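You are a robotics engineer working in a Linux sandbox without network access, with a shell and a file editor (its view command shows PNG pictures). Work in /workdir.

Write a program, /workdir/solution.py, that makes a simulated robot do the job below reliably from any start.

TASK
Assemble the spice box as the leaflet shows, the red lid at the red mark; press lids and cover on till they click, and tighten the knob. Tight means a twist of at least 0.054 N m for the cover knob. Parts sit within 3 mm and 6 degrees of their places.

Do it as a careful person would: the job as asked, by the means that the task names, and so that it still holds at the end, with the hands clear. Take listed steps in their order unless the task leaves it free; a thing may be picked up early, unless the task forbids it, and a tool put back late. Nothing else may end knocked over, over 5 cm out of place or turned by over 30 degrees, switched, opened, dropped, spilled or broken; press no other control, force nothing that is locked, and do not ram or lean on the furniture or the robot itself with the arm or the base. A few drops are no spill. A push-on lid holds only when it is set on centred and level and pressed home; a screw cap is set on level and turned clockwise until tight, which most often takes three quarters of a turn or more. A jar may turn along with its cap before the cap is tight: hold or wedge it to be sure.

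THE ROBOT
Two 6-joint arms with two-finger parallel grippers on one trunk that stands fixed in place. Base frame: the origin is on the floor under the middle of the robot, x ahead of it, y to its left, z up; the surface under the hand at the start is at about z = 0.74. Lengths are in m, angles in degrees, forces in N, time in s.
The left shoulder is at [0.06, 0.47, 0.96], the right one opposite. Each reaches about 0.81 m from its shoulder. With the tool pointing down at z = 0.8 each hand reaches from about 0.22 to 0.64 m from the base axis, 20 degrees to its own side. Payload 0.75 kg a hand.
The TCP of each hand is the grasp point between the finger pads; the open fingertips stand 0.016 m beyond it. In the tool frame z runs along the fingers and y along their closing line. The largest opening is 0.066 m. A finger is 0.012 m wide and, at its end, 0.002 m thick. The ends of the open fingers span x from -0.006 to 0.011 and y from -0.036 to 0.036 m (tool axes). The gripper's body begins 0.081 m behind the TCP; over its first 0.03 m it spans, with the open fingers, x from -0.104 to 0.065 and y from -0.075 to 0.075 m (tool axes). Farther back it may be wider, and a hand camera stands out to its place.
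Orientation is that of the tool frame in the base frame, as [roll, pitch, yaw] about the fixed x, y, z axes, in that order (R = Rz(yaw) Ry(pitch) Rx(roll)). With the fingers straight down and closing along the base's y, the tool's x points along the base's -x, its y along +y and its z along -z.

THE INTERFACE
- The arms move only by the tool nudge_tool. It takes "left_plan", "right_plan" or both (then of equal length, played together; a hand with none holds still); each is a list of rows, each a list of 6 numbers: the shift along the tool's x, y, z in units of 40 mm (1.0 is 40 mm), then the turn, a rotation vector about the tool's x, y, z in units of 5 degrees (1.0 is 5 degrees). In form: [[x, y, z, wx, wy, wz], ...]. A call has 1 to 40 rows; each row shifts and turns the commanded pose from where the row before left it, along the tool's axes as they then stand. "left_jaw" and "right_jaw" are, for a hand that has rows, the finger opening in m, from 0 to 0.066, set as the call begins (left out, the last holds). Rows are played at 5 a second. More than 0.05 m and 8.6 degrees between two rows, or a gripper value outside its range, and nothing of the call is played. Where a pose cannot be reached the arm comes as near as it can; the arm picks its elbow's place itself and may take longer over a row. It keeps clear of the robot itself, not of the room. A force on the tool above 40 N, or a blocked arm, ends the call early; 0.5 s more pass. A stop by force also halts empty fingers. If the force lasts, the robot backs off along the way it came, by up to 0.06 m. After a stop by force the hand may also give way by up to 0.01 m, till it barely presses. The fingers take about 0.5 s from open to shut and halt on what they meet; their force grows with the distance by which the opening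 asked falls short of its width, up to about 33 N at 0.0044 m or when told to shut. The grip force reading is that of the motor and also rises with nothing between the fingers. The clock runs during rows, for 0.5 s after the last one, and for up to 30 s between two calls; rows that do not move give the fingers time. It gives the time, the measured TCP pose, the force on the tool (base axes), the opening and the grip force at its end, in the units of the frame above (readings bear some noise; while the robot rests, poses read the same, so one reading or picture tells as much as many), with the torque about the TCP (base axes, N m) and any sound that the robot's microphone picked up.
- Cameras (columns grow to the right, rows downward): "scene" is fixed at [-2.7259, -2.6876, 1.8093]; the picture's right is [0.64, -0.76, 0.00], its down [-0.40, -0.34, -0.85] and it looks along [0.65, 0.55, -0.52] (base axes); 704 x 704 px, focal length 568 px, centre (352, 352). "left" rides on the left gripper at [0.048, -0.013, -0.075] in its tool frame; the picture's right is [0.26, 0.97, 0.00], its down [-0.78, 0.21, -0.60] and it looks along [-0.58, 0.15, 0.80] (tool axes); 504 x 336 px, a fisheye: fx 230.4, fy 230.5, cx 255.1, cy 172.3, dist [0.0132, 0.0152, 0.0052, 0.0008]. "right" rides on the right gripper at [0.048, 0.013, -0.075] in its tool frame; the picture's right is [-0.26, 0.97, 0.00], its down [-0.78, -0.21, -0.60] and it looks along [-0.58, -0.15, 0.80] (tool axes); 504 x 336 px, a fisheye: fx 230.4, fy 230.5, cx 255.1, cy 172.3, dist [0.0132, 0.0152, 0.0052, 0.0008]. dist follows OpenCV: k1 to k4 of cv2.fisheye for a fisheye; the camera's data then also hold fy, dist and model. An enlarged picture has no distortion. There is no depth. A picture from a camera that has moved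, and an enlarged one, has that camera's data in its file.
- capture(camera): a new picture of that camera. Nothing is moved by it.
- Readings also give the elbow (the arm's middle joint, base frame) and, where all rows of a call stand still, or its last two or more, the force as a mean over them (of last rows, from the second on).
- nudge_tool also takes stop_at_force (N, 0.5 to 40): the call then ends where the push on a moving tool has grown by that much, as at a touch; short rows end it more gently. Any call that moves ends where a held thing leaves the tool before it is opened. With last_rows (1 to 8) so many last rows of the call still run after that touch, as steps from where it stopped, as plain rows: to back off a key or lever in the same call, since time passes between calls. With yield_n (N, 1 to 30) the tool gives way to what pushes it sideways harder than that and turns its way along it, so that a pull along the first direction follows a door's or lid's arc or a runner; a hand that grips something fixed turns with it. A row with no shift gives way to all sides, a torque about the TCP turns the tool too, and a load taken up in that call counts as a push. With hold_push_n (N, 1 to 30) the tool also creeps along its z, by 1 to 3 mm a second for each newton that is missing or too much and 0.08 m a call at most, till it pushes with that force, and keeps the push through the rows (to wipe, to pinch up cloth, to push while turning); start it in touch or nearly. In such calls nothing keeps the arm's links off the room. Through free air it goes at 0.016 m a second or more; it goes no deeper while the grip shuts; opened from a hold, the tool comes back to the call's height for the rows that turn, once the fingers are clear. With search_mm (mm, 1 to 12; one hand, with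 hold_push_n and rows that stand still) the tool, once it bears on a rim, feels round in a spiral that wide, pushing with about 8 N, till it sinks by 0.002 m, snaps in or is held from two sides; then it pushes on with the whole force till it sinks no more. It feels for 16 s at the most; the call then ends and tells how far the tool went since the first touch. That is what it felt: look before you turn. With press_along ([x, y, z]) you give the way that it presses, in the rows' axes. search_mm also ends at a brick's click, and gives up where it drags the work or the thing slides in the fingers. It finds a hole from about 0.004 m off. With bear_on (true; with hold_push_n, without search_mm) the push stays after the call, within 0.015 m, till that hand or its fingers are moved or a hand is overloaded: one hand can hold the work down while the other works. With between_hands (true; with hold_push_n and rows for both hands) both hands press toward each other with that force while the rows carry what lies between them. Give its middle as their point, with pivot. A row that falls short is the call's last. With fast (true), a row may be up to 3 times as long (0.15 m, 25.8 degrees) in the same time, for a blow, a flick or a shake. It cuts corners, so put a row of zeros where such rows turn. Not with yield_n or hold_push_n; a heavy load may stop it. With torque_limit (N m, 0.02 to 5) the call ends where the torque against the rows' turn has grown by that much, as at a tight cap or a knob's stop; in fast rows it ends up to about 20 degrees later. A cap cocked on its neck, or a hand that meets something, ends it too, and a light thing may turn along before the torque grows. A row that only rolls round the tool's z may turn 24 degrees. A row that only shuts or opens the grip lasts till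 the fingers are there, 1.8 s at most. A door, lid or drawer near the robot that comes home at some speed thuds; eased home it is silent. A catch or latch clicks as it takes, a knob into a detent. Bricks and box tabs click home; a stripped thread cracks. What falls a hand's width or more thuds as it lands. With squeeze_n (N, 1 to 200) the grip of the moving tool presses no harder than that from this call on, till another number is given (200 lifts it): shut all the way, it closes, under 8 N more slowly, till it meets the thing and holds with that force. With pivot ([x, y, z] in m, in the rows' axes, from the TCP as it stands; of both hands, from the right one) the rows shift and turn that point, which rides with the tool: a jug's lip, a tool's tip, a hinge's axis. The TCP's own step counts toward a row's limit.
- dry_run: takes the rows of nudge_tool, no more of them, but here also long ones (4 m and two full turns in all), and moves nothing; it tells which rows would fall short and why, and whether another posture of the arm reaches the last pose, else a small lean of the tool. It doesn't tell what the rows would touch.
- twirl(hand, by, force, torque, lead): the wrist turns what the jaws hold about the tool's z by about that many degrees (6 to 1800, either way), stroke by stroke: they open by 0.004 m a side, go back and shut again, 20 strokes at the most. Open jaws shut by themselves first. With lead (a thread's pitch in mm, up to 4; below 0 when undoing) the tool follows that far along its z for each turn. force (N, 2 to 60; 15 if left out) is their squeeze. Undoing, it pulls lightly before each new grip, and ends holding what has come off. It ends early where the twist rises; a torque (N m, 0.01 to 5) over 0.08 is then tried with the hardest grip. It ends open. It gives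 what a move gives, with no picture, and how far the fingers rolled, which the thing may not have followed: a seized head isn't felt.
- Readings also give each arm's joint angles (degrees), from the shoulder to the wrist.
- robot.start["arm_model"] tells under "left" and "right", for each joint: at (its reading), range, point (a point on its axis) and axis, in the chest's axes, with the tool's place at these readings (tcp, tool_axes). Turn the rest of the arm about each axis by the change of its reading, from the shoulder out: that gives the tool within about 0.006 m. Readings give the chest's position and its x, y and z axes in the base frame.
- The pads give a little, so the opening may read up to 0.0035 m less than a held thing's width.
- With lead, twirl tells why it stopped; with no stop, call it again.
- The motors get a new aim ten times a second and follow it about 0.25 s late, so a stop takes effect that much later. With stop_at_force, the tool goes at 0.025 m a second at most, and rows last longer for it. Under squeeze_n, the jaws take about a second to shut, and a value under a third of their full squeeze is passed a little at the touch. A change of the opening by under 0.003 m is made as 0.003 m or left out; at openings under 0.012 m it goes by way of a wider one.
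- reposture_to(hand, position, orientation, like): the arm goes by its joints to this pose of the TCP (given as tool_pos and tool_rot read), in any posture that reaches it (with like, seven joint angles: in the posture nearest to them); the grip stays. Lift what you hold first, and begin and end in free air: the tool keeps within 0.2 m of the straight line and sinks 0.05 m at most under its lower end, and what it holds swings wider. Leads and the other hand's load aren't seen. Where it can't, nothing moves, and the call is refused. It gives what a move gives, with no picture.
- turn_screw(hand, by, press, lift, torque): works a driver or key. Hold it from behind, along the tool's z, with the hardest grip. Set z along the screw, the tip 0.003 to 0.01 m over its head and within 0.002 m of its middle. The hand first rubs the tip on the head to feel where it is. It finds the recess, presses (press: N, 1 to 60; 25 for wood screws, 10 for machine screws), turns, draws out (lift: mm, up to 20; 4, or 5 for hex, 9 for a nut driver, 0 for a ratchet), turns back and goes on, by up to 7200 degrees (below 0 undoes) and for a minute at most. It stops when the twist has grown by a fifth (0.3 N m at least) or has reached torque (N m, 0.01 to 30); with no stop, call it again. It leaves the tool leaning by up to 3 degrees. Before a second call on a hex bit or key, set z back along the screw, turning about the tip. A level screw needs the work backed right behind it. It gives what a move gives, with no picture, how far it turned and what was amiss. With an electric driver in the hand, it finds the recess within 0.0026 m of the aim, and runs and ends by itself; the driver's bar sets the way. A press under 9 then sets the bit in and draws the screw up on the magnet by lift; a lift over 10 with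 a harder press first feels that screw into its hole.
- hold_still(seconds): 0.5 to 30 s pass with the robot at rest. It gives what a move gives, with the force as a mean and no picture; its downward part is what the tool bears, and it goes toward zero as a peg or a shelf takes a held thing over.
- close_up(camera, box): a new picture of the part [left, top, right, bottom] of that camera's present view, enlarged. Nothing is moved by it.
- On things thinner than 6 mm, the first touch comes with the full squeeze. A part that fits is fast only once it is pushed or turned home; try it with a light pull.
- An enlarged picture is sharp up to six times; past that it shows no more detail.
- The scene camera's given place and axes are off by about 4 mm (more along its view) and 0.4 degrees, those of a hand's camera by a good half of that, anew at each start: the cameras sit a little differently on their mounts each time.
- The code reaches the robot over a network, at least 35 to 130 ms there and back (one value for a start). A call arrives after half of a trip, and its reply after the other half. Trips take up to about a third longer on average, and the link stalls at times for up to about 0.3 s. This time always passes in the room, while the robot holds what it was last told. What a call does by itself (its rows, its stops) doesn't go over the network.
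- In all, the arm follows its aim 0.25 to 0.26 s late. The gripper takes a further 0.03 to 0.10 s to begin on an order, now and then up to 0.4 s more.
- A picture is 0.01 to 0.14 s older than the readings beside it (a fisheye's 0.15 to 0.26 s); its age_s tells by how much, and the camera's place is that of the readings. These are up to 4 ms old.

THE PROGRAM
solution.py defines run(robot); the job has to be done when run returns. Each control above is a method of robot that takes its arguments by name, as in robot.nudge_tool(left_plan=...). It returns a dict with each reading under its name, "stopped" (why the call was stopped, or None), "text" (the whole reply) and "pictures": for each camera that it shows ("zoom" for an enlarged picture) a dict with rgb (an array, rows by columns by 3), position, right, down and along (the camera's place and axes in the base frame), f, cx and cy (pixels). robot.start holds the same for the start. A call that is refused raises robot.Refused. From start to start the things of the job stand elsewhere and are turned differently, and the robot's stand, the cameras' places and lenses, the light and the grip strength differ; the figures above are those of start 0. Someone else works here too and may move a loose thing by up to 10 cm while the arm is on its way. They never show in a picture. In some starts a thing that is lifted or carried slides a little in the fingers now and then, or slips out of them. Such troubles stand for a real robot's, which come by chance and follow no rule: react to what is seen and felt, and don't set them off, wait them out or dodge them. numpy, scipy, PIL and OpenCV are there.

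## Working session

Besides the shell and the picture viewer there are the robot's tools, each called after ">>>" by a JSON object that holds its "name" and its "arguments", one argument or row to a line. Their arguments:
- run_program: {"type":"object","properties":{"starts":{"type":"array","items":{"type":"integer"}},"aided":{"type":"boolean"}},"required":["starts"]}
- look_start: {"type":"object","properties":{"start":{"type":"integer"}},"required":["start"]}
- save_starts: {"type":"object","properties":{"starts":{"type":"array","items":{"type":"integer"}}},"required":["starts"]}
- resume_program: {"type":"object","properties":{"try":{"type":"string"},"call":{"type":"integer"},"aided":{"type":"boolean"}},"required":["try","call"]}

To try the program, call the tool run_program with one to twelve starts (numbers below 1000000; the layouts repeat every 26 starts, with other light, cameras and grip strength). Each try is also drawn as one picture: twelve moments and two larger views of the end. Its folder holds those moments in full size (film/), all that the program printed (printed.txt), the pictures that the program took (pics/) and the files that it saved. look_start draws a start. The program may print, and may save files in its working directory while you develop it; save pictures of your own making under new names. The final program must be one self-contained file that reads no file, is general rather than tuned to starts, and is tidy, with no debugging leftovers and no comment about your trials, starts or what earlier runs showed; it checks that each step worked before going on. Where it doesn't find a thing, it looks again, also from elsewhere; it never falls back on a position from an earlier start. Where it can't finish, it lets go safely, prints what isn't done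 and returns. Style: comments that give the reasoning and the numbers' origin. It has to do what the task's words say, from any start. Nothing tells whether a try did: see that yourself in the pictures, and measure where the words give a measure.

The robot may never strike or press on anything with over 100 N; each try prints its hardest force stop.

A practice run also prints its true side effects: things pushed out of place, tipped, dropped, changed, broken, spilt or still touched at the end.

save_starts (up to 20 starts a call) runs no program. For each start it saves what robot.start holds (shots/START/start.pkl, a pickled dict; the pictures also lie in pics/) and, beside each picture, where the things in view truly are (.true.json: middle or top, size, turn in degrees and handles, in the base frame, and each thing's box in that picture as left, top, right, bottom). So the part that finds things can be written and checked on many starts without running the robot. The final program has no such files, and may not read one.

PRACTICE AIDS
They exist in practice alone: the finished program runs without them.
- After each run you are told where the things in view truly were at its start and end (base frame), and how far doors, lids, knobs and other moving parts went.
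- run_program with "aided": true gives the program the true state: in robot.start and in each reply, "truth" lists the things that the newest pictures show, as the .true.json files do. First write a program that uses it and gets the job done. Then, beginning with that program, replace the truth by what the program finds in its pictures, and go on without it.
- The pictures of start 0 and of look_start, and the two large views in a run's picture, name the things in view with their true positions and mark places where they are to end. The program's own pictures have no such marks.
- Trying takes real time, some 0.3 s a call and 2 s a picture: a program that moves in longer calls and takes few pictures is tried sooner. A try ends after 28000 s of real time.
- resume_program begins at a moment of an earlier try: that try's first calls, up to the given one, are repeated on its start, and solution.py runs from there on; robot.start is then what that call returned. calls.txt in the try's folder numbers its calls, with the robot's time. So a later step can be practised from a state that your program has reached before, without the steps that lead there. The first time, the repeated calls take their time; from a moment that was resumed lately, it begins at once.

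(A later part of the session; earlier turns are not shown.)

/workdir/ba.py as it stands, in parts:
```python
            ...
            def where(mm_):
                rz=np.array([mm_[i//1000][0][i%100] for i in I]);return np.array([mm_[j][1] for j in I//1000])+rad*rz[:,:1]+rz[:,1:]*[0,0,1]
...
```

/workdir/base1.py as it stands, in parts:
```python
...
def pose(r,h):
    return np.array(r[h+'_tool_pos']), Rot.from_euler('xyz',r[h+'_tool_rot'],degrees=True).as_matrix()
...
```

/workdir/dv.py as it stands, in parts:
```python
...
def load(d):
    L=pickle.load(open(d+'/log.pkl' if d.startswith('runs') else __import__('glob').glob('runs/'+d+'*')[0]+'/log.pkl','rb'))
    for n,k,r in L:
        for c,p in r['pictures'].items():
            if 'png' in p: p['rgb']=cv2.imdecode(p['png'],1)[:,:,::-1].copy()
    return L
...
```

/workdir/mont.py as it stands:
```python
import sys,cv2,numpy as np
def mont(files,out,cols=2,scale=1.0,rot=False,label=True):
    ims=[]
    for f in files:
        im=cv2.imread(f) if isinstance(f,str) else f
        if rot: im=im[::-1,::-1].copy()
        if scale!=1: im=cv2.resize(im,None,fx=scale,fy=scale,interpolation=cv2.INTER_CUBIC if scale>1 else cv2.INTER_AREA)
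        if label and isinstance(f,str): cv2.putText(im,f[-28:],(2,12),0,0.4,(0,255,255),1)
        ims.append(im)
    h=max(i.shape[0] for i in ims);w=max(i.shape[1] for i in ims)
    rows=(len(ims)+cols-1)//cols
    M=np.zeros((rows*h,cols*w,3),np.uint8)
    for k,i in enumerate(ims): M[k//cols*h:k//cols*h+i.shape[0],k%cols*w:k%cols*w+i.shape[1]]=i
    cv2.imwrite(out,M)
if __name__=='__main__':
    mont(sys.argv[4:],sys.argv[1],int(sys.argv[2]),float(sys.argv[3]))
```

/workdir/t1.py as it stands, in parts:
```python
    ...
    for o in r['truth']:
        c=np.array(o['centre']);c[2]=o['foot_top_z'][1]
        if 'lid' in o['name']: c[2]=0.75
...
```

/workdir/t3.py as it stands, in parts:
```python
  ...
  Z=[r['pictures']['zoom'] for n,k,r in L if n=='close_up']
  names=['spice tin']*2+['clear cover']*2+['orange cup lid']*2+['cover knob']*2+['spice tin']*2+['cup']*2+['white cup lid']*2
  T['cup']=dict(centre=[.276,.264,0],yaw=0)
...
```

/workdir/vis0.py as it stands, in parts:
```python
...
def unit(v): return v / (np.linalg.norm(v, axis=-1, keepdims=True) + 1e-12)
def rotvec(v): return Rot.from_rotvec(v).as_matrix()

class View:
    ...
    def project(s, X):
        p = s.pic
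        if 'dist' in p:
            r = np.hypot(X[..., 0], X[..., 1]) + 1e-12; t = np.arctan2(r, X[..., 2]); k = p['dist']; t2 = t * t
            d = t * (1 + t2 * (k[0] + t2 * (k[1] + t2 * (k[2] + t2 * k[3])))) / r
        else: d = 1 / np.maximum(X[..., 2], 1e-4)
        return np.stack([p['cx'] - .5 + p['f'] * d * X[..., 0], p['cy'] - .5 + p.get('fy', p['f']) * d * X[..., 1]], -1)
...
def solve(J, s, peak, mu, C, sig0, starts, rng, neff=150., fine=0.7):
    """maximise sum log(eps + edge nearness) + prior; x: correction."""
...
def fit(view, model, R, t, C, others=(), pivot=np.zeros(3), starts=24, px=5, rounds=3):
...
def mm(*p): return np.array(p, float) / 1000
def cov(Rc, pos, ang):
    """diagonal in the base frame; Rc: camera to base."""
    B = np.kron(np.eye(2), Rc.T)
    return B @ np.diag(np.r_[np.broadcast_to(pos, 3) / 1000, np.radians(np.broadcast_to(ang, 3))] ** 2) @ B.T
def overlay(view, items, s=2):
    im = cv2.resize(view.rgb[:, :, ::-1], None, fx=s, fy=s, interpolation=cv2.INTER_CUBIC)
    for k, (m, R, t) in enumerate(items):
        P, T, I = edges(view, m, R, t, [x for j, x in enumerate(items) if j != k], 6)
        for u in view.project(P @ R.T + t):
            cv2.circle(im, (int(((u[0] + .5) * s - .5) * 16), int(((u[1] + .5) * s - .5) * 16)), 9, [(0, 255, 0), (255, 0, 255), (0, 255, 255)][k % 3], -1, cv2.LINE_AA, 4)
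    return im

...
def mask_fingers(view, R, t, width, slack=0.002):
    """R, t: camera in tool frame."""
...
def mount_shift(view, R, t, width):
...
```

```bash
cd /workdir && cat > arm1.py <<'E'

UP = np.array([0., 0., 1.]); O = np.zeros(3); TABLE = 0.74
DOWN = np.diag([-1., 1., -1.])
JOINTS = [0, 1, 3, 4, 5, 6]
PLAY = np.radians([0.27, 0.68, 0.38, 0.15, 0.24, 0.25])
STIFF = np.array([200., 350., 350., 60., 100., 60.])
def yawed(a): return rotvec([0, 0, a])
def angle_of(R): return Rot.from_matrix(R).as_rotvec()
def swing(a, b):
    n = np.cross(a, b); return rotvec(unit(n) * np.arctan2(np.linalg.norm(n), a @ b))
norm = np.linalg.norm

class Arm:
    def __init__(s, robot, name):
        s.robot, s.name = robot, name
        m = robot.start['arm_model'][name]; chest = np.array(robot.start['chest position'])
        s.q0 = np.radians(m['at'])[JOINTS]; s.points = np.array(m['point'])[JOINTS] + chest
        s.axes = unit(np.array(m['axis'])[JOINTS]); s.tcp0 = np.array(m['tcp']) + chest
        s.R0 = Rot.from_matrix(np.array(m['tool_axes']).T).as_matrix()
        s.shoulder = s.points[1]
        s.read(robot.start); s.resync()
        s.wide = View(robot.start['pictures'][name]); s.shift = O; s.E = np.eye(3)
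        s.cam_R, s.cam_t = s.R.T @ s.wide.R, s.R.T @ (s.wide.t - s.p)
    def fk(s, q):
        R = np.eye(3); t = np.zeros(3); A = []; P = []
        for axis, point, Ri in zip(s.axes, s.points, rotvec(s.axes * (q - s.q0)[:, None])):
            A.append(R @ axis); P.append(R @ point + t)
            t = t + R @ (point - Ri @ point); R = R @ Ri
        p = R @ s.tcp0 + t; A = np.array(A)
        return p, R @ s.R0, np.vstack([np.cross(A, p - np.array(P)).T, A.T])
    def ik(s, p, R, q):
        for _ in range(25):
            pp, RR, J = s.fk(q); e = np.r_[p - pp, angle_of(R @ RR.T)]
            if abs(e).max() < 1e-5: return q
            d = np.linalg.solve(J.T @ J + 1e-6 * np.eye(6), J.T @ e); q = q + d / max(1, abs(d).max() / 0.3)
        raise ValueError('out of reach %s' % p)
    def read(s, r):
        s.reply = r; n = s.name
        s.p = np.array(r[n + '_tool_pos']); s.R = Rot.from_euler('xyz', r[n + '_tool_rot'], degrees=True).as_matrix()
        s.q = s.ik(s.p, s.R, np.radians(r[n + '_joint angles'])[JOINTS])
        s.width = r[n + '_gripper_width']; s.force = np.array(r.get(n + '_mean force', r[n + '_force']))
    def sag(s, q):
        J = s.fk(q)[2]
        return np.radians([0, 2.25 * J[2, 1], 1.3 * J[2, 2], 0, 1.5 * J[2, 4], 0])
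    def resync(s):
        s.bias = np.zeros(6); s.aim = s.q + s.sag(s.q)
    def ori(s, p, tilt, turn=0.):
        d = p - s.shoulder
        return yawed(np.arctan2(d[1], d[0]) + np.radians(turn)) @ rotvec([0, -np.radians(tilt), 0]) @ DOWN
    def send(s, aims, **k):
        p, R, _ = s.fk(s.aim); rows = []
        for a in aims:
            pn, Rn, _ = s.fk(a)
            rows.append([float(x) for x in np.r_[R.T @ (pn - p) / 0.04, np.degrees(angle_of(R.T @ Rn)) / 5]]); p, R = pn, Rn
        if 'jaw' in k: k[s.name + '_jaw'] = k.pop('jaw')
        r = s.robot.nudge_tool(**{s.name + '_plan': rows}, **k)
        s.aim = aims[-1]; s.read(r)
        s.halted = bool(r['stopped']) or 'out of reach' in r['text']
        if s.halted: s.resync()
        return r
    def follow(s, qs, learn=True, **k):
        slack = np.clip(s.aim - s.q - s.sag(s.q) - s.bias, -PLAY, PLAY); last = s.q.copy(); turned = s.q.copy(); aims = []; ran = np.zeros(6)
        for q in qs:
            side = np.sign(q - last) * (abs(q - last) > np.radians(0.03))
            turned = np.where(side * ran < 0, last, turned); ran = np.where(side, side, ran)
            slack = np.where(side, side * PLAY, slack); last = np.where(side, q, last)
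            aims.append(last + s.sag(q) + s.bias + slack)
        r = s.send(aims, **k)
        if learn and not s.halted:
            lag = s.aim - s.q - s.sag(s.q)
            s.bias = np.clip(np.where((s.q - turned) * ran > np.radians(0.1), lag - slack, s.bias), lag - PLAY, lag + PLAY)
        return r
    def path(s, poses, step):
        qs = []; p0, R0, q = s.p, s.R, s.q
        def polar(p, R):
            d = p - s.shoulder; a = np.arctan2(d[1], d[0]); return np.array([a, np.hypot(d[0], d[1]), p[2]]), yawed(-a) @ R
        for p1, R1 in poses:
            (c0, L0), (c1, L1) = polar(p0, R0), polar(p1, R1); turn = angle_of(L0.T @ L1)
            n = int(max(1, np.ceil(norm(p1 - p0) / step), np.ceil(np.degrees(norm(angle_of(R0.T @ R1))) / 5)))
            for f in np.arange(1, n + 1) / n:
                a, D, z = c0 + f * (c1 - c0)
                q = s.ik(np.array([s.shoulder[0] + D * np.cos(a), s.shoulder[1] + D * np.sin(a), z]), yawed(a) @ L0 @ rotvec(f * turn), q); qs.append(q)
            p0, R0 = p1, R1
        return qs
    def move(s, *poses, step=0.025, **k):
        qs = s.path(poses, step)
        for i in range(0, len(qs), 38):
            r = s.follow(qs[i:i + 38] + qs[i:i + 38][-1:], **k)
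            if s.halted: break
        return r
    def grip(s, width, **k):
        return s.send([s.aim] * 4, jaw=width, **k)
    def look(s, X=None, radius=0.05, box=None):
        if X is not None:
            c = (s.E.T @ (X - s.p)) @ s.R; c = (c - s.cam_t) @ s.cam_R
            half = int(np.clip(s.wide.pic['f'] * np.arctan(radius / norm(c)), 42, 150))
            u, v = np.clip(s.wide.project(c), half, [s.wide.w - half, s.wide.h - half]).astype(int).tolist()
            box = [u - half, v - half, u + half, v + half]
        r = s.robot.close_up(camera=s.name, box=box) if box else s.robot.capture(camera=s.name)
        view = View(r['pictures']['zoom' if box else s.name])
        mask_fingers(view, s.cam_R, s.cam_t, s.width)
        return view
    def calibrate(s):
        view = View(s.robot.close_up(camera=s.name, box=[155, 50, 355, 250])['pictures']['zoom'])
        R, t = s.R.T @ view.R, s.R.T @ (view.t - s.p)
        shift, good = mount_shift(view, R, t, s.width)
        s.cam_R, s.cam_t = R, t + shift
        print(s.name, 'mount', shift * 1000, good)
    def camera(s):
        return s.E @ s.R @ s.cam_R, s.p + s.E @ s.R @ s.cam_t
    def goto(s, *poses, **k):
        return s.move(*[(p, s.E.T @ R) for p, R in poses], **k)
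    def creep(s, p, R, tol=0.0007, tries=3):
        for i in range(tries):
            s.goto((p, R), step=0.008)
            if norm((p - s.p)[:2]) < tol and abs(p - s.p)[2] < 2 * tol: break
        print('   creep', i, (p - s.p) * 1000)
E
cat > mod1.py <<'E'

PITCH = 0.064; FLOOR = 0.003; RING_TOP = 0.015
TIN = mm((0,0),(101.5,0),(105.5,10),(105.5,20.8),(101.8,21.8),(101.8,32),(99.6,32),(99.6,3),(0,3))
RING = mm((27.6,3),(27.6,14.5),(26.6,15),(25.1,13),(25.1,3))
CUP = mm((0,0),(23.5,0),(24.3,1),(24.3,44),(23.5,45),(22.3,45),(22.3,4),(0,4))
LID = mm((0,0),(22,0),(22,6),(25,6),(25,8),(24,9),(7.5,9),(7.5,20.5),(6,22),(0,22))
KNOB = mm((0,0),(9,0),(9,14),(15,14),(15,24),(13,26),(0,26))
BOSS = mm((12,52),(12,64),(11,65),(2.9,65),(2.9,74),(2,75),(0,75))
SEATS = np.array([[PITCH * (k > 0) * np.cos((k - 1) * np.pi / 3), PITCH * (k > 0) * np.sin((k - 1) * np.pi / 3), 0] for k in range(7)])
E
cat > e.py <<'E'

np.set_printoptions(suppress=True,linewidth=150,precision=2,floatmode='fixed',sign=' ')
TR={}
def truth(robot,name,near=None):
    for n,k,r in robot.log:
        if 'truth' in r:
            names={o['name'] for o in r['truth']}
            for nm in names: TR[nm]=[o for o in r['truth'] if o['name']==nm]
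    L=TR[name]
    return L if near is None else min(L,key=lambda o:norm(np.array(o['centre'][:2])-near[:2]))
def foot(o): return np.array([*o['centre'][:2],o['foot_top_z'][0]])
NSHOT=[0]
def shot(view,items):
    cv2.imwrite('o%03d.jpg'%NSHOT[0],overlay(view,items,1)[::-1,::-1]);NSHOT[0]+=1
def locate(a,view,model,X,Ro,pos,ang,pivot,others=(),starts=32):
    Rc,tc=a.camera()
    R,t,hit,C=fit(view,model,Rc.T@Ro,Rc.T@(X-tc),cov(Rc,pos,ang),others,pivot*UP,starts)
    a.E=swing(Rc@R[:,2],UP)@a.E
    Rc,tc=a.camera()
    print('  locate hit %.2f'%hit,'moved',(Rc@t+tc-X)*1000,'E',np.degrees(angle_of(a.E)))
    return Rc@t+tc,Rc@R,(model,R,t)
TIP=np.array([.0034,0,.0164])
def pick(a,prof,X,tilt,grip_z,turn=0,opening=.066):
    R=a.ori(X,tilt,turn);top=prof[:,1].max();m=[(prof,O)]
    at=lambda h:X+h*UP-R@TIP
    a.goto((a.p+[0,0,max(0,.88-a.p[2])],a.E@a.R),(at(.125),R),(at(top+.035),R),jaw=opening)
    v=a.look(X+top/2*UP,.06);X,_,it=locate(a,v,m,X,np.eye(3),5,1.5,top);shot(v,[it])
    a.goto((at(top+.010),R),step=.01)
    v=a.look(X+top/2*UP,.045);X,_,it=locate(a,v,m,X,np.eye(3),2,1,top,starts=12);shot(v,[it])
    a.creep(at(grip_z),R,.0015,2)
    a.grip(0.);print(' gripped',a.width,a.reply[a.name+'_grasp_force'])
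    Rc,tc=a.camera();held=[m,Rc.T,Rc.T@(X-tc)]
    a.goto((a.p+.02*UP,R),step=.01)
    inhand(a,held,a.look(a.p,.05),top,3,3)
    a.goto((a.p+.07*UP,R))
    return held
def inhand(a,held,v,top,pos,ang):
    R,t,hit,C=fit(v,held[0],held[1],held[2],cov(np.eye(3),pos,ang),(),top*UP,16)
    Rc,tc=a.camera()
    print('  inhand hit %.2f'%hit,'moved',a.cam_R@(t-held[2])*1000,'axis',np.degrees(Rc@R[:,2])[:2],'w',a.width)
    held[1:]=R,t
def held_pose(a,held,X,Rwant):
    axis=a.cam_R@held[1][:,2];R=swing(Rwant@axis,UP)@Rwant
    return X-R@(a.cam_t+a.cam_R@held[2]),R
def show(a,b,X,radius):
    for dz in (0.,-.05):
        c=X+[0,.17 if b.name=='left' else -.17,dz+.0]
        # camera of b level with the part
        sg=1 if b.name=='left' else -1
        R=yawed(-sg*np.pi/2)@rotvec([0,-np.radians(55-dz*200),0])@DOWN
        p=c-R@b.cam_t
        b.robot.reposture_to(hand=b.name,position=[float(x) for x in p],orientation=[float(x) for x in Rot.from_matrix(R).as_euler('xyz',degrees=True)]) if 0 else b.move((p,R))
        b.look(X,radius)
def park(a):
    p=a.shoulder+[.3,0,0];a.move((a.p+[0,0,max(0,.9-a.p[2])],a.R),(p,a.ori(p,0)))
def need_tilt(a,X,z):
    for tilt in range(0,60):
        R=a.ori(X,tilt);w=np.array([X[0],X[1],z])-R@TIP-.2*R[:,2]
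        if norm(w-a.shoulder)<.58: return tilt
    return 60
def run(robot):
    A={h:Arm(robot,h) for h in ('right','left')}
    for a in A.values(): park(a);a.calibrate()
    a=A['left'];b=A['right'];o=truth(robot,'spice tin')[0];T=foot(o);RT=yawed(np.radians(o['yaw']-90))
    model=[(TIN,O)]+[(RING,s) for s in SEATS]
    cups=sorted([foot(o) for o in truth(robot,'spice cup')],key=lambda c:c[1])
    for k,(X,off) in enumerate(zip(cups,((0,0),(0,0),(.0015,0),(0,.0025),(-.0035,0)))):
        seat=[0,1,6,5,4][k]
        tilt=max(need_tilt(a,X,.78),need_tilt(a,T+RT@SEATS[seat],.78));print('CUP',k,X,'tilt',tilt)
        held=pick(a,CUP,X,tilt,.033)
        if k==0:
            p=np.array([.42,.12,.99]);a.goto((p,a.ori(p,tilt)));show(a,b,a.p+[0,0,-.025],.04);park(b)
        for h in (.06,.035,RING_TOP+.005,RING_TOP+.003):
            S=T+RT@SEATS[seat]+[*off,0];pose=held_pose(a,held,S+h*UP,a.ori(S,tilt))
            if h==.06: a.goto((pose[0]+.02*UP,pose[1]),pose)
            else: a.creep(*pose,tries=1 if h>.03 else 2)
            v=a.look(S+.03*UP,.11);inhand(a,held,v,.045,1,1)
            T,RT,it=locate(a,v,model,T,RT,4 if h==.06 else 1.5,1.5 if h==.06 else .7,.02,[held],starts=24 if h==.06 else 6);shot(v,[it,held])
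            Rc,tc=a.camera();print(' h',h,'rel',(Rc@held[2]+tc-T-RT@SEATS[seat])*1000)
        S=T+RT@SEATS[seat]+[*off,0];pose=held_pose(a,held,S+(FLOOR+.001)*UP,a.ori(S,tilt))
        a.goto(pose,step=.003);print(' down',(pose[0]-a.p)*1000,a.force)
        v=a.look(S+.03*UP,.11);inhand(a,held,v,.045,1,1)
        T,RT,it=locate(a,v,model,T,RT,1.5,.7,.02,[held],starts=6);shot(v,[it,held])
        Rc,tc=a.camera();print(' end rel',(Rc@held[2]+tc-T-RT@SEATS[seat])*1000)
        a.grip(.055);a.goto((a.p+.05*UP,a.E@a.R),step=.01);v=a.look(S+.03*UP,.11)
        model=model+[(CUP,SEATS[seat]+FLOOR*UP)]
        print(' truth',truth(robot,'spice cup',S),truth(robot,'spice tin')[0]['centre'])
E
cat > mk.sh <<'E'
cat vis0.py arm1.py mod1.py e.py logw.py > solution.py && python3 -c "import solution"
E
sh mk.sh
```

```text
(no output)
```

>>> {"name": "run_program", "arguments": {
  "starts": [0],
  "aided": true
}}

```text
start 0: the program ran to its end; ended at 156 s after 133 calls; force stops 0; side effects: none; picture: runs/011_start0/film.png
truly, at the start (base frame, m): spice tin middle [0.406, 0.014, 0.756], turned -91.0 degrees; spice cup middle [0.331, 0.172, 0.762], turned 104.0 degrees; spice cup middle [0.476, 0.222, 0.762], turned 6.0 degrees; spice cup middle [0.561, 0.364, 0.762], turned -8.0 degrees; spice cup middle [0.244, 0.273, 0.762], turned -89.0 degrees; spice cup middle [0.244, 0.171, 0.762], turned 20.0 degrees; spice cup middle [0.326, 0.284, 0.762], turned 157.0 degrees; spice cup middle [0.454, 0.296, 0.762], turned 158.0 degrees; red cup lid middle [0.594, -0.09, 0.751], turned -41.0 degrees; yellow cup lid middle [0.558, 0.164, 0.751], turned -93.0 degrees; green cup lid middle [0.624, -0.289, 0.751], turned -92.0 degrees; black cup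 lid middle [0.557, -0.007, 0.751], turned -91.0 degrees; white cup lid middle [0.575, 0.282, 0.751], turned -89.0 degrees; blue cup lid middle [0.596, 0.088, 0.751], turned -79.0 degrees; orange cup lid middle [0.575, -0.182, 0.751], turned -147.0 degrees; clear cover middle [0.386, -0.227, 0.777], turned -86.0 degrees
truly, at the end (base frame, m): spice tin middle [0.407, 0.014, 0.756], turned -91.0 degrees; spice cup middle [0.344, 0.015, 0.766], turned 93.0 degrees; spice cup middle [0.377, 0.07, 0.766], turned -12.0 degrees; spice cup middle [0.561, 0.364, 0.762], turned -8.0 degrees; spice cup middle [0.441, 0.069, 0.766], turned -93.0 degrees; spice cup middle [0.408, 0.013, 0.766], turned 23.0 degrees; spice cup middle [0.471, 0.013, 0.766], turned 144.0 degrees; spice cup middle [0.454, 0.296, 0.762], turned 158.0 degrees; red cup lid middle [0.594, -0.09, 0.751], turned -41.0 degrees; yellow cup lid middle [0.558, 0.164, 0.751], turned -93.0 degrees; green cup lid middle [0.624, -0.289, 0.751], turned -92.0 degrees; black cup lid middle [0.557, -0.007, 0.751], turned -91.0 degrees; white cup lid middle [0.575, 0.282, 0.751], turned -89.0 degrees; blue cup lid middle [0.596, 0.088, 0.751], turned -79.0 degrees; orange cup lid middle [0.575, -0.182, 0.751], turned -147.0 degrees; clear cover middle [0.386, -0.227, 0.777], turned -86.0 degrees

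 end rel [-0.48 -0.18  9.72]
 truth {'name': 'spice cup', 'centre': [0.471, 0.013, 0.766], 'size': [0.049, 0.049, 0.045], 'yaw': 144.0, 'tilt': 0, 'foot_top_z': [0.744, 0.789]} [0.407, 0.014, 0.756]
```

```bash
cd /workdir && cat runs/011_start0/out.txt | cut -c1-200 | head -120; python3 mont.py v/a.png 4 0.75 runs/011_start0/o00[0-7].jpg
```

```text
right mount [-2.38  1.53  1.95] 0.8809523809523809
left mount [ 1.51 -2.14  0.38] 0.9523809523809523
CUP 0 [ 0.24  0.17  0.74] tilt 0
  locate hit 0.64 moved [-2.04 -2.98 -0.10] E [ 0.49  0.80  0.00]
  locate hit 0.56 moved [-0.44  0.12  0.16] E [ 0.58  0.83  0.00]
   creep 0 [ 0.50  0.94 -1.24]
 gripped 0.0471 32.9
  inhand hit 0.54 moved [-0.52 -1.18  0.14] axis [ 0.24 -0.20] w 0.0469
  inhand hit 0.64 moved [-0.05  0.07  0.19] axis [-0.29  0.72] w 0.0469
  locate hit 0.65 moved [-2.25 -1.97 -1.94] E [ 0.62  0.73  0.00]
 h 0.06 rel [  1.45   1.50  64.14]
   creep 0 [-0.61 -2.91  4.11]
  inhand hit 0.66 moved [ 0.07 -0.06 -0.13] axis [ 0.64 -0.72] w 0.0469
  locate hit 0.64 moved [-0.56  0.18  0.79] E [ 0.41  0.97 -0.00]
 h 0.035 rel [  0.31   3.17  30.29]
   creep 1 [ 0.21  1.49 -0.82]
  inhand hit 0.66 moved [ 0.03  0.02 -0.13] axis [-0.02  0.17] w 0.0469
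  locate hit 0.64 moved [ 0.12 -0.02  0.33] E [ 0.55  0.60  0.00]
 h 0.02 rel [ 0.02 -1.48 20.61]
   creep 1 [ 0.93 -2.05  2.48]
  inhand hit 0.66 moved [ 0.02 -0.01  0.01] axis [ 0.39 -0.31] w 0.0469
  locate hit 0.63 moved [ 0.42 -0.24  0.30] E [ 0.47  0.44  0.00]
 h 0.018 rel [-1.54  2.47 15.23]
 down [-1.37  2.62 -2.41] [-2.90  5.10  0.90]
  inhand hit 0.64 moved [ 1.69  0.27  0.05] axis [ 0.39 -1.40] w 0.0467
  locate hit 0.65 moved [ 0.09 -0.85 -0.12] E [ 0.48  0.45  0.00]
 end rel [ 0.77 -0.43  6.45]
 truth {'name': 'spice cup', 'centre': [0.408, 0.013, 0.766], 'size': [0.049, 0.049, 0.045], 'yaw': 23.0, 'tilt': 0, 'foot_top_z': [0.744, 0.789]} [0.407, 0.014, 0.756]
CUP 1 [ 0.33  0.17  0.74] tilt 0
  locate hit 0.68 moved [-2.13 -2.56 -0.12] E [ 0.25  0.87 -0.00]
  locate hit 0.57 moved [-0.14 -0.45 -0.02] E [ 0.33  0.98 -0.00]
   creep 1 [ 0.41 -1.02  0.36]
 gripped 0.0476 33.0
  inhand hit 0.52 moved [ 0.06  0.36 -0.26] axis [ 0.16 -0.10] w 0.0476
  inhand hit 0.68 moved [-0.21  0.11  0.56] axis [-0.44  0.35] w 0.0476
  locate hit 0.63 moved [ 0.02  2.34 -0.26] E [ 0.28  0.83 -0.00]
 h 0.06 rel [ 1.34 -3.69 59.25]
   creep 0 [-2.13  1.25 -1.77]
  inhand hit 0.68 moved [ 0.09  0.11 -0.10] axis [-0.29  0.35] w 0.0476
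  locate hit 0.64 moved [ 0.08  0.05 -0.11] E [ 0.35  0.82 -0.00]
 h 0.035 rel [ 2.35 -1.54 36.96]
   creep 1 [ 0.40  1.01 -1.18]
  inhand hit 0.66 moved [ 0.03 -0.12 -0.16] axis [-0.37  0.03] w 0.0476
  locate hit 0.63 moved [-0.17 -0.28  0.42] E [ 0.32  0.83 -0.00]
 h 0.02 rel [ 0.03 -0.66 20.91]
   creep 1 [-0.52  0.21 -0.42]
  inhand hit 0.65 moved [ 0.04 -0.07 -0.05] axis [-0.19  0.01] w 0.0476
  locate hit 0.62 moved [ 0.06  0.14 -0.27] E [ 0.30  0.87 -0.00]
 h 0.018 rel [ 0.55 -0.34 18.73]
 down [-0.21 -0.68 -0.94] [-0.90 -1.10  3.80]
  inhand hit 0.65 moved [ 0.07 -0.02 -0.07] axis [ 0.06 -0.06] w 0.0476
  locate hit 0.63 moved [-0.02 -0.15 -0.01] E [ 0.24  0.93 -0.00]
 end rel [ 0.06  0.77  5.02]
 truth {'name': 'spice cup', 'centre': [0.343, 0.015, 0.766], 'size': [0.049, 0.049, 0.045], 'yaw': 93.0, 'tilt': 0, 'foot_top_z': [0.744, 0.789]} [0.407, 0.014, 0.756]
CUP 2 [ 0.48  0.22  0.74] tilt 0
  locate hit 0.67 moved [-1.81 -2.38 -0.44] E [-0.08  0.97 -0.00]
  locate hit 0.57 moved [-0.12  0.48 -0.11] E [-0.07  1.13 -0.00]
   creep 1 [ 0.40 -0.24  0.75]
 gripped 0.0471 33.0
  inhand hit 0.53 moved [-0.00  0.33 -0.33] axis [-0.05  0.10] w 0.0471
  inhand hit 0.66 moved [-0.12  0.06  0.31] axis [-0.40  0.67] w 0.0471
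  locate hit 0.67 moved [ 2.93 -0.67 -0.15] E [ 0.42  0.90  0.00]
 h 0.06 rel [-2.31 -0.52 61.06]
   creep 0 [-1.26 -1.03  0.22]
  inhand hit 0.65 moved [-0.02 -0.01 -0.04] axis [ 0.22 -0.15] w 0.0471
  locate hit 0.67 moved [-0.01 -0.32  0.13] E [ 0.26  0.95 -0.00]
 h 0.035 rel [  2.57   1.36  34.70]
   creep 1 [-0.70 -0.46  1.01]
  inhand hit 0.66 moved [ 0.07  0.04 -0.04] axis [-0.30 -0.27] w 0.0471
  locate hit 0.66 moved [ 0.11  0.04  0.20] E [ 0.27  0.90 -0.00]
 h 0.02 rel [  2.25   0.59  18.83]
   creep 1 [-1.16  1.24 -0.93]
  inhand hit 0.67 moved [-0.02  0.00  0.06] axis [-0.01  0.41] w 0.0471
  locate hit 0.67 moved [-0.40  0.02 -0.01] E [ 0.27  0.77 -0.00]
 h 0.018 rel [ 3.22 -1.58 18.86]
 down [ 0.91  0.85 -0.47] [ 0.40 -1.20  1.40]
  inhand hit 0.59 moved [ 0.89  0.39 -0.04] axis [-0.92 -1.24] w 0.0467
  locate hit 0.66 moved [-0.07 -0.15 -0.11] E [ 0.33  0.78  0.00]
 end rel [ 0.70  0.20  4.62]
 truth {'name': 'spice cup', 'centre': [0.377, 0.07, 0.766], 'size': [0.049, 0.049, 0.045], 'yaw': -12.0, 'tilt': 0, 'foot_top_z': [0.744, 0.789]} [0.407, 0.014, 0.756]
CUP 3 [ 0.24  0.27  0.74] tilt 0
  locate hit 0.67 moved [-0.95 -2.64 -0.02] E [ 0.32  0.83  0.00]
  locate hit 0.57 moved [-0.51 -0.17  0.09] E [ 0.36  0.89  0.00]
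   creep 0 [-0.04  0.50 -0.72]
 gripped 0.0469 33.2
  inhand hit 0.55 moved [-0.18 -0.55  0.10] axis [-0.21 -0.12] w 0.0469
  inhand hit 0.65 moved [-0.08  0.05  0.26] axis [-0.12  0.42] w 0.0469
  locate hit 0.70 moved [ 1.58 -2.07 -0.65] E [ 0.33  0.40  0.00]
 h 0.06 rel [  1.46   4.59  59.94]
   creep 0 [ 0.99  2.13  0.32]
  inhand hit 0.67 moved [ 0.05 -0.00 -0.10] axis [-0.28  0.06] w 0.0469
  locate hit 0.68 moved [-0.43 -0.23  0.36] E [ 0.26  0.30  0.00]
 h 0.035 rel [-0.33  0.52 34.39]
   creep 1 [ 0.64 -1.84  4.29]
  inhand hit 0.64 moved [ 0.04  0.00 -0.14] axis [ 0.25 -0.43] w 0.0469
  locate hit 0.67 moved [ 0.17 -0.06  0.23] E [ 0.06  0.38  0.00]
 h 0.02 rel [-1.10  4.59 15.65]
   creep 1 [ 1.12  1.81 -3.12]
  inhand hit 0.64 moved [ 0.05 -0.07 -0.13] axis [ 0.12  0.36] w 0.0469
  locate hit 0.68 moved [-0.26 -0.10  0.00] E [ 0.11  0.39  0.00]
 h 0.018 rel [-1.02  0.52 21.25]
 down [ 0.01  1.71 -0.95] [ 0.50 -2.90  8.20]
  inhand hit 0.61 moved [ 0.11  0.14  0.43] axis [-0.05 -0.02] w 0.0469
  locate hit 0.66 moved [-0.06  0.15 -0.36] E [ 0.32  0.29  0.00]
 end rel [ 0.53  0.70  4.87]
 truth {'name': 'spice cup', 'centre': [0.441, 0.069, 0.766], 'size': [0.049, 0.049, 0.045], 'yaw': -93.0, 'tilt': 0, 'foot_top_z': [0.744, 0.789]} [0.407, 0.014, 0.756]
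CUP 4 [ 0.33  0.28  0.74] tilt 11
  locate hit 0.60 moved [-1.05 -2.62  0.17] E [ 0.57  0.83  0.00]
  locate hit 0.48 moved [-0.07 -0.13  0.12] E [ 0.51  0.54  0.00]
   creep 1 [-1.15  1.93 -0.96]
 gripped 0.0462 33.5
  inhand hit 0.47 moved [-0.66 -0.87 -0.55] axis [ 0.19 -0.41] w 0.0462
  inhand hit 0.60 moved [-0.07  0.09  0.25] axis [-0.03  0.06] w 0.0462
  locate hit 0.61 moved [-1.75 -2.55 -0.89] E [-0.04 -0.45  0.00]
 h 0.06 rel [-0.89  1.64 58.02]
   creep 0 [-2.03  1.61 -0.75]
  inhand hit 0.62 moved [-0.00  0.02  0.08] axis [-0.37  0.69] w 0.0462
  locate hit 0.62 moved [-0.91  0.13  2.57] E [-0.58 -0.08  0.01]
 h 0.035 rel [-0.54 -2.54 33.08]
   creep 1 [ 2.14 -0.25  1.09]
```

View /workdir/v/a.png

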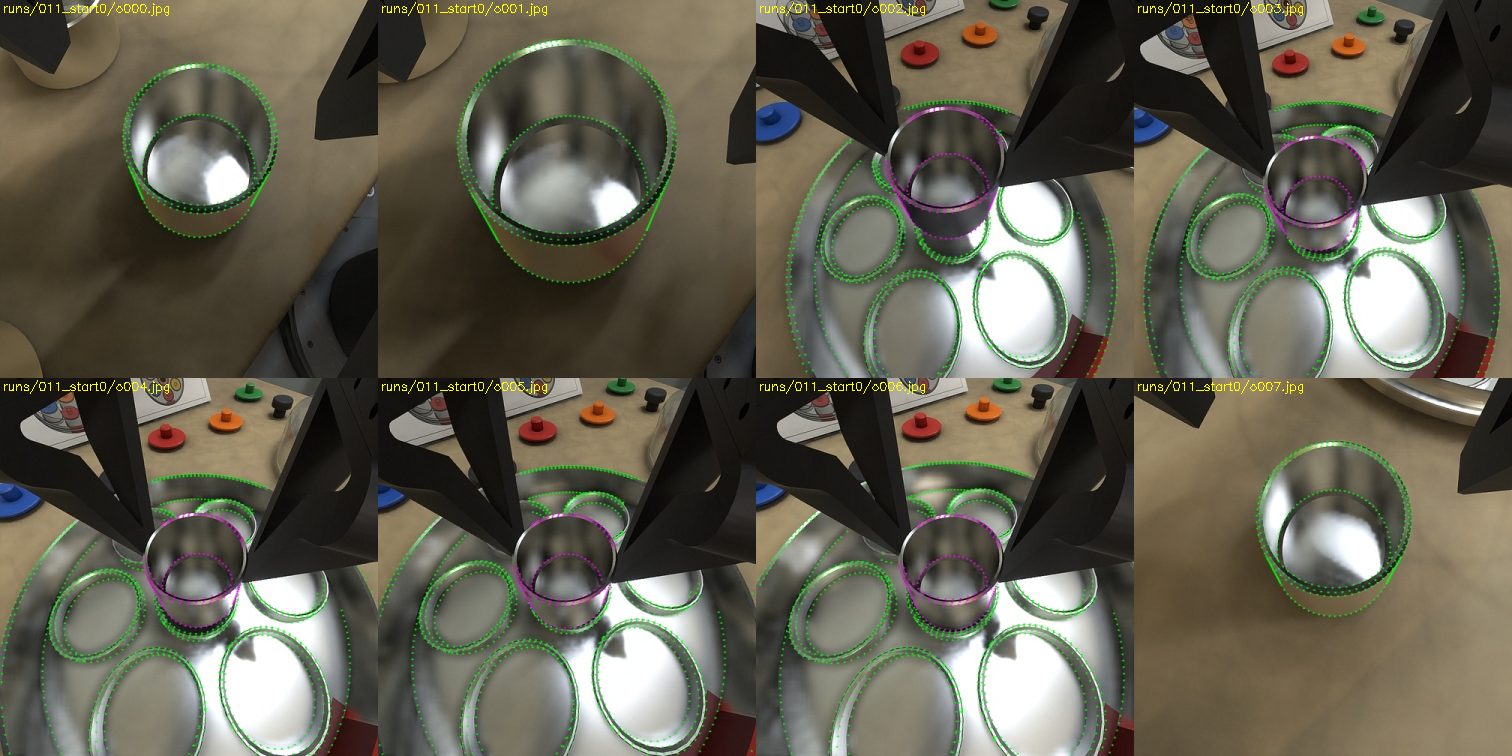

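```bash
cd /workdir && cat > t6.py <<'E'
from dv import *
from mont import mont
from vis0 import *
exec(open('arm1.py').read())
L=load('011')
ids=[i for i,(n,k,r) in enumerate(L) if n=='close_up' and k['camera']=='right'];print(ids)
g=lambda i:list(L[i][2]['pictures'].values())[0]['rgb'][:,:,::-1]
mont([g(i) for i in ids[1:]],'v/a.png',3,1,True)
class Rb: pass
rb=Rb();rb.start=L[0][2];h='left';a=Arm(rb,h)
p,R,_=a.fk(a.aim);aim=a.aim
for i,(n,k,r) in enumerate(L):
    if n=='nudge_tool' and h+'_plan' in k:
        q0=a.q;p0=a.p;a.read(r);aim0=aim
        for w in k[h+'_plan']: p=p+R@np.array(w[:3])*.04;R=R@rotvec(np.radians(np.array(w[3:])*5));aim=a.ik(p,R,aim)
        if 20<i<36 or 88<i<106: print(i,len(k[h+'_plan']),'da',np.degrees(aim-aim0).round(2),'dq',np.degrees(a.q-q0).round(2),'lag',np.degrees(aim-a.q-a.sag(a.q)).round(2))
print(np.degrees(a.q))
E
python3 t6.py
```

```text
[2, 16, 18]
22 5 da [ 0.25  2.83  0.2  -0.31 -2.22  0.78] dq [-0.01  3.5  -0.34 -0.   -1.46  0.  ] lag [ 0.32  0.84 -0.58 -0.23 -0.19  0.43]
24 3 da [ 0.39  0.18  1.66 -0.41 -2.78  0.46] dq [ 0.47  0.39  0.59 -0.63 -2.47  0.64] lag [ 0.24  0.64  0.49 -0.01 -0.49  0.25]
25 2 da [-0.62 -1.56  1.07  0.52 -0.3  -0.68] dq [-0.01 -0.11  0.73  0.31 -0.22 -0.18] lag [-0.37 -0.81  0.83  0.2  -0.58 -0.24]
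27 2 da [-0.22  1.54  0.16  0.31 -0.07 -0.23] dq [-0.29  0.05  0.7   0.42 -0.35 -0.2 ] lag [-0.3   0.68  0.3   0.09 -0.3  -0.28]
28 2 da [ 0.62  0.12 -1.3  -0.41  0.76 -0.03] dq [-0.01  0.11 -0.02  0.    0.21 -0.01] lag [ 0.33  0.69 -0.99 -0.32  0.24 -0.3 ]
30 5 da [ 0.04  1.33 -0.43 -0.04 -1.71 -0.04] dq [ 0.15  1.64 -1.49 -0.21 -0.85  0.11] lag [ 0.22  0.4   0.07 -0.15 -0.62 -0.44]
32 4 da [0. 0. 0. 0. 0. 0.] dq [-0.03  0.05  0.31  0.   -0.55 -0.12] lag [ 0.24  0.36 -0.23 -0.15 -0.07 -0.32]
33 7 da [-0.03 -4.62 -2.97  0.    6.51 -0.15] dq [ 0.01 -3.68 -2.05 -0.09  6.13 -0.02] lag [ 0.21 -0.59 -1.15 -0.06  0.31 -0.45]
35 13 da [ -6.09 -30.59  61.24   0.7  -28.21  -0.15] dq [ -5.73 -32.    59.73   0.9  -28.02  -0.76] lag [-0.15  0.44  0.29 -0.25  0.12  0.15]
89 4 da [ 0.    4.05  0.82 -0.29 -4.91  0.44] dq [ 0.    3.94  0.72 -0.07 -4.76  0.09] lag [ 0.25  1.16  0.31 -0.54 -0.97  0.57]
90 4 da [0. 0. 0. 0. 0. 0.] dq [ 0.03  0.09  0.03  0.   -0.01  0.03] lag [ 0.22  1.07  0.29 -0.54 -0.95  0.54]
91 4 da [ 0.09 -5.14 -1.32 -0.13  4.84  0.34] dq [ 0.07 -3.81 -0.82 -0.45  4.74  0.7 ] lag [ 0.24 -0.26 -0.19 -0.22 -0.86  0.17]
93 4 da [ -0.67 -11.35  -4.41   0.81  15.5   -1.31] dq [ -0.16 -11.03  -4.43   0.26  15.26  -0.61] lag [-0.27 -0.58 -0.09  0.33 -0.61 -0.52]
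94 14 da [ -1.04  51.9  -74.37   0.39  23.66  -1.2 ] dq [ -1.36  51.25 -75.14   0.7   23.78  -1.93] lag [ 0.05  0.7   0.75  0.02 -0.72  0.21]
96 5 da [ 0.73  2.67 -0.92  0.15 -1.76  0.99] dq [ 0.47  2.7  -0.16 -0.02 -2.04  1.08] lag [ 0.31  0.67 -0.02  0.18 -0.44  0.11]
98 3 da [-0.78  1.21  1.32  0.19 -1.4  -1.12] dq [-0.46  1.59 -0.15  0.42 -0.64 -1.08] lag [-0.02  0.28  1.44 -0.05 -1.2   0.07]
99 2 da [ 0.75 -1.75  0.7  -0.53 -0.76  0.96] dq [ 0.16 -0.09  0.97 -0.31 -0.89  0.35] lag [ 0.57 -1.39  1.16 -0.27 -1.08  0.69]
101 2 da [ 0.1  -0.06 -1.14 -0.09  0.52  0.22] dq [ 0.27 -0.37  0.04 -0.32  0.04  0.48] lag [ 0.4  -1.07 -0.01 -0.04 -0.59  0.44]
102 2 da [-0.71  1.67 -0.41  0.53 -0.   -0.75] dq [-0.06  0.01 -0.45  0.53  0.13 -0.23] lag [-0.25  0.59  0.03 -0.04 -0.73 -0.08]
104 7 da [-0.08  1.43  1.46 -0.62 -2.33 -0.  ] dq [ 0.04  1.37  0.62 -0.32 -2.19 -0.06] lag [-0.37  0.66  0.86 -0.35 -0.87 -0.03]
[48.4596 55.5619 42.1413 -0.0529 71.5356 -0.2634]
```

View /workdir/v/a.png

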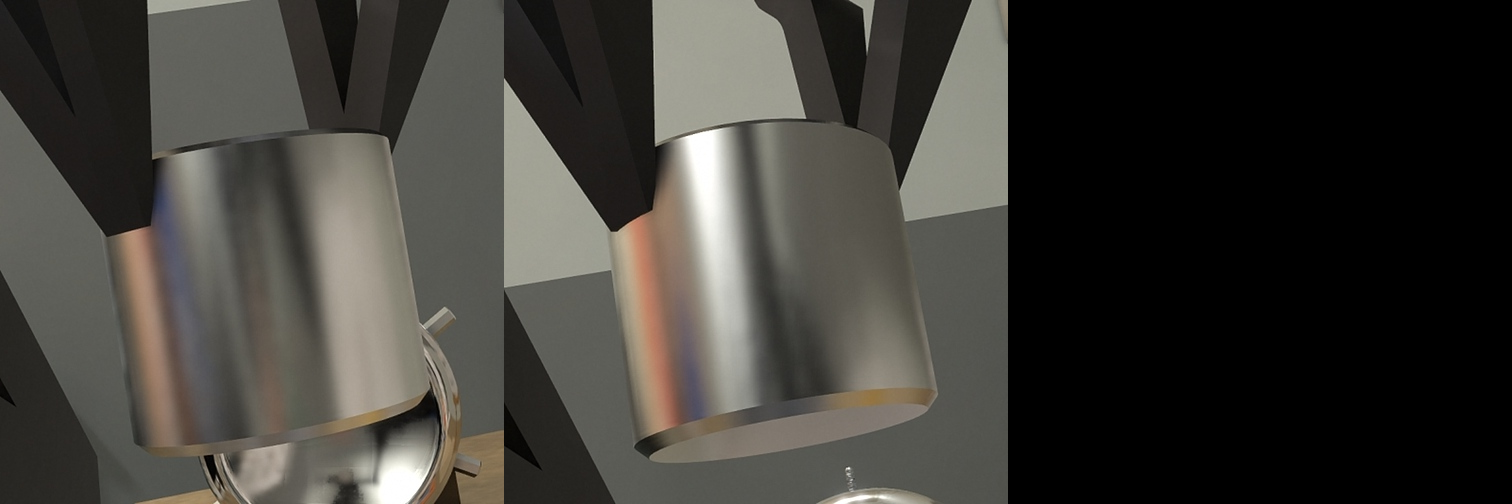

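```bash
cd /workdir && tail -36 runs/010_start4/out.txt | cut -c1-100; cat > t6.py <<'E'
from dv import *
from vis0 import *
exec(open('arm1.py').read())
L=load('011')
class Rb: pass
rb=Rb();rb.start=L[0][2];h='left';a=Arm(rb,h)
p,R,_=a.fk(a.aim);aim=a.aim
for i,(n,k,r) in enumerate(L):
    if n=='nudge_tool' and h+'_plan' in k:
        q0=a.q;p0=a.p;a.read(r);aim0=aim
        for w in k[h+'_plan']: p=p+R@np.array(w[:3])*.04;R=R@rotvec(np.radians(np.array(w[3:])*5));aim=a.ik(p,R,aim)
        if 20<i<29 or 93<i<103: print(i,'lag',np.degrees(aim-a.q-a.sag(a.q)).round(2),'tau',(-a.fk(a.q)[2].T@np.r_[a.force,r['left_wrist_torque']]).round(2),np.degrees(a.q[2]).round())
E
python3 t6.py
```

```text
0 [ 1.17 -0.01  0.02  0.05  0.59  0.13] [-11.00   5.30  -0.70]
0 [ 0.02  0.04 -0.10 -0.01  0.06  0.02] [ 0.00  0.30  0.10]
0 [ 0.09 -0.05  0.09  0.01 -0.14 -0.01] [-0.70  0.60  0.10]
0 [ 0.12  0.08 -0.13 -0.01  0.05  0.03] [-0.80  1.00 -0.10]
0 [ 0.01 -0.05  0.12 -0.00 -0.17  0.02] [-0.10  0.10  0.00]
0 [ 0.01  0.05 -0.11 -0.01  0.16  0.01] [-0.10  0.00  0.00]
0 [ 0.12 -0.05  0.07 -0.01 -0.02  0.02] [-1.10  0.50  0.10]
0 [-0.00  0.00  0.02  0.05 -0.12 -0.13] [ 0.10  0.30  0.00]
0 [ 0.09  0.01 -0.07  0.01 -0.04 -0.01] [-0.50  0.90  0.40]
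0 [ 0.02 -0.01  0.01 -0.01 -0.00  0.03] [-0.20  0.10  0.00]
0 [ 0.10  0.05 -0.09 -0.00  0.14  0.00] [-0.90  0.50 -0.10]
0 [ 0.03 -0.03  0.05 -0.01 -0.13  0.03] [-0.10  0.30  0.10]
1 [ 0.01  0.83  0.09  0.33 -0.41 -0.39] [-1.10  0.20 -8.50]
1 [ 0.02  0.19 -0.02 -0.01  0.04  0.02] [-0.30 -0.20 -1.80]
1 [-0.00 -0.02  0.09  0.04 -0.08 -0.12] [-0.20 -0.10 -0.30]
1 [ 0.01  0.00  0.03 -0.00 -0.04  0.01] [-0.10  0.00 -0.20]
1 [ 0.03  0.31 -0.03 -0.03  0.32  0.04] [-1.00 -1.10 -3.30]
1 [ 0.01  0.02 -0.02 -0.00  0.00  0.01] [ 0.00  0.10 -0.10]
1 [ 0.04  0.02 -0.02 -0.15 -0.00  0.14] [ 0.00  0.10 -0.10]
1 [-0.02  0.01  0.02  0.05 -0.23 -0.15] [ 0.40  0.50  0.00]
1 [ 0.02 -0.01  0.05 -0.01 -0.05  0.02] [-0.20  0.00 -0.20]
1 [-0.00  0.08 -0.01  0.00 -0.07 -0.00] [ 0.10  0.10 -0.70]
1 [-0.00  0.29 -0.12 -0.15  0.53  0.09] [-0.60 -1.60 -2.80]
1 [ 0.01  0.03  0.01 -0.04 -0.14  0.13] [ 0.20  0.30 -0.20]
2 [ 0.02 -0.09  1.26  0.14 -0.26 -0.17] [-3.60 -4.30 -6.20]
2 [ 0.00  0.04  0.09 -0.00 -0.13  0.00] [-0.10 -0.10 -0.80]
2 [ 0.01  0.01  0.04 -0.00 -0.05  0.01] [-0.10  0.00 -0.30]
2 [ 0.01  0.21 -0.01  0.07  0.61  0.06] [-1.60 -1.80 -2.60]
2 [-0.03  0.01  0.03  0.14 -0.03 -0.12] [-0.10  0.00 -0.20]
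2 [ 0.00  0.06 -0.06 -0.00  0.11  0.01] [-0.10 -0.10 -0.30]
2 [ 0.02 -0.02  0.10 -0.01 -0.18  0.02] [-0.10  0.20 -0.20]
2 [ 0.01  0.05 -0.05 -0.00  0.00  0.01] [ 0.00  0.20 -0.20]
2 [-0.00 -0.01  0.09  0.00 -0.17 -0.01] [ 0.10  0.10 -0.20]
2 [ 0.02  0.04  0.05 -0.24  0.30  0.07] [-0.40 -1.40 -1.00]
2 [-0.00  0.01  0.01  0.00 -0.01 -0.00] [ 0.00  0.00 -0.10]
2 [ 0.01 -0.00  0.03 -0.00 -0.02  0.01] [-0.10  0.00 -0.10]
22 lag [ 0.32  0.84 -0.58 -0.23 -0.19  0.43] tau [ 0.43 -0.9  -1.98  0.13 -1.6  -0.  ] 47.0
24 lag [ 0.24  0.64  0.49 -0.01 -0.49  0.25] tau [ 0.08  1.02  0.52  0.06 -0.01  0.05] 47.0
25 lag [-0.37 -0.81  0.83  0.2  -0.58 -0.24] tau [ 0.32  0.36  1.51  0.13  1.39 -0.05] 48.0
27 lag [-0.3   0.68  0.3   0.09 -0.3  -0.28] tau [-0.32  0.92  0.54 -0.08  0.08 -0.02] 49.0
28 lag [ 0.33  0.69 -0.99 -0.32  0.24 -0.3 ] tau [-0.66 -0.87 -1.45 -0.32 -1.05 -0.08] 49.0
94 lag [ 0.05  0.7   0.75  0.02 -0.72  0.21] tau [ 0.01  0.76  0.65  0.03  0.21 -0.03] 57.0
96 lag [ 0.31  0.67 -0.02  0.18 -0.44  0.11] tau [ 0.04 -0.56 -1.65  0.1  -1.29  0.08] 57.0
98 lag [-0.02  0.28  1.44 -0.05 -1.2   0.07] tau [ 0.23  0.53  0.22  0.07 -0.09 -0.03] 57.0
99 lag [ 0.57 -1.39  1.16 -0.27 -1.08  0.69] tau [-0.02 -0.72  0.62 -0.01  0.96  0.05] 58.0
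101 lag [ 0.4  -1.07 -0.01 -0.04 -0.59  0.44] tau [ 0.19 -1.26 -0.12  0.08  0.46  0.05] 58.0
102 lag [-0.25  0.59  0.03 -0.04 -0.73 -0.08] tau [ 0.15 -0.7  -1.82  0.07 -1.37 -0.04] 58.0
```

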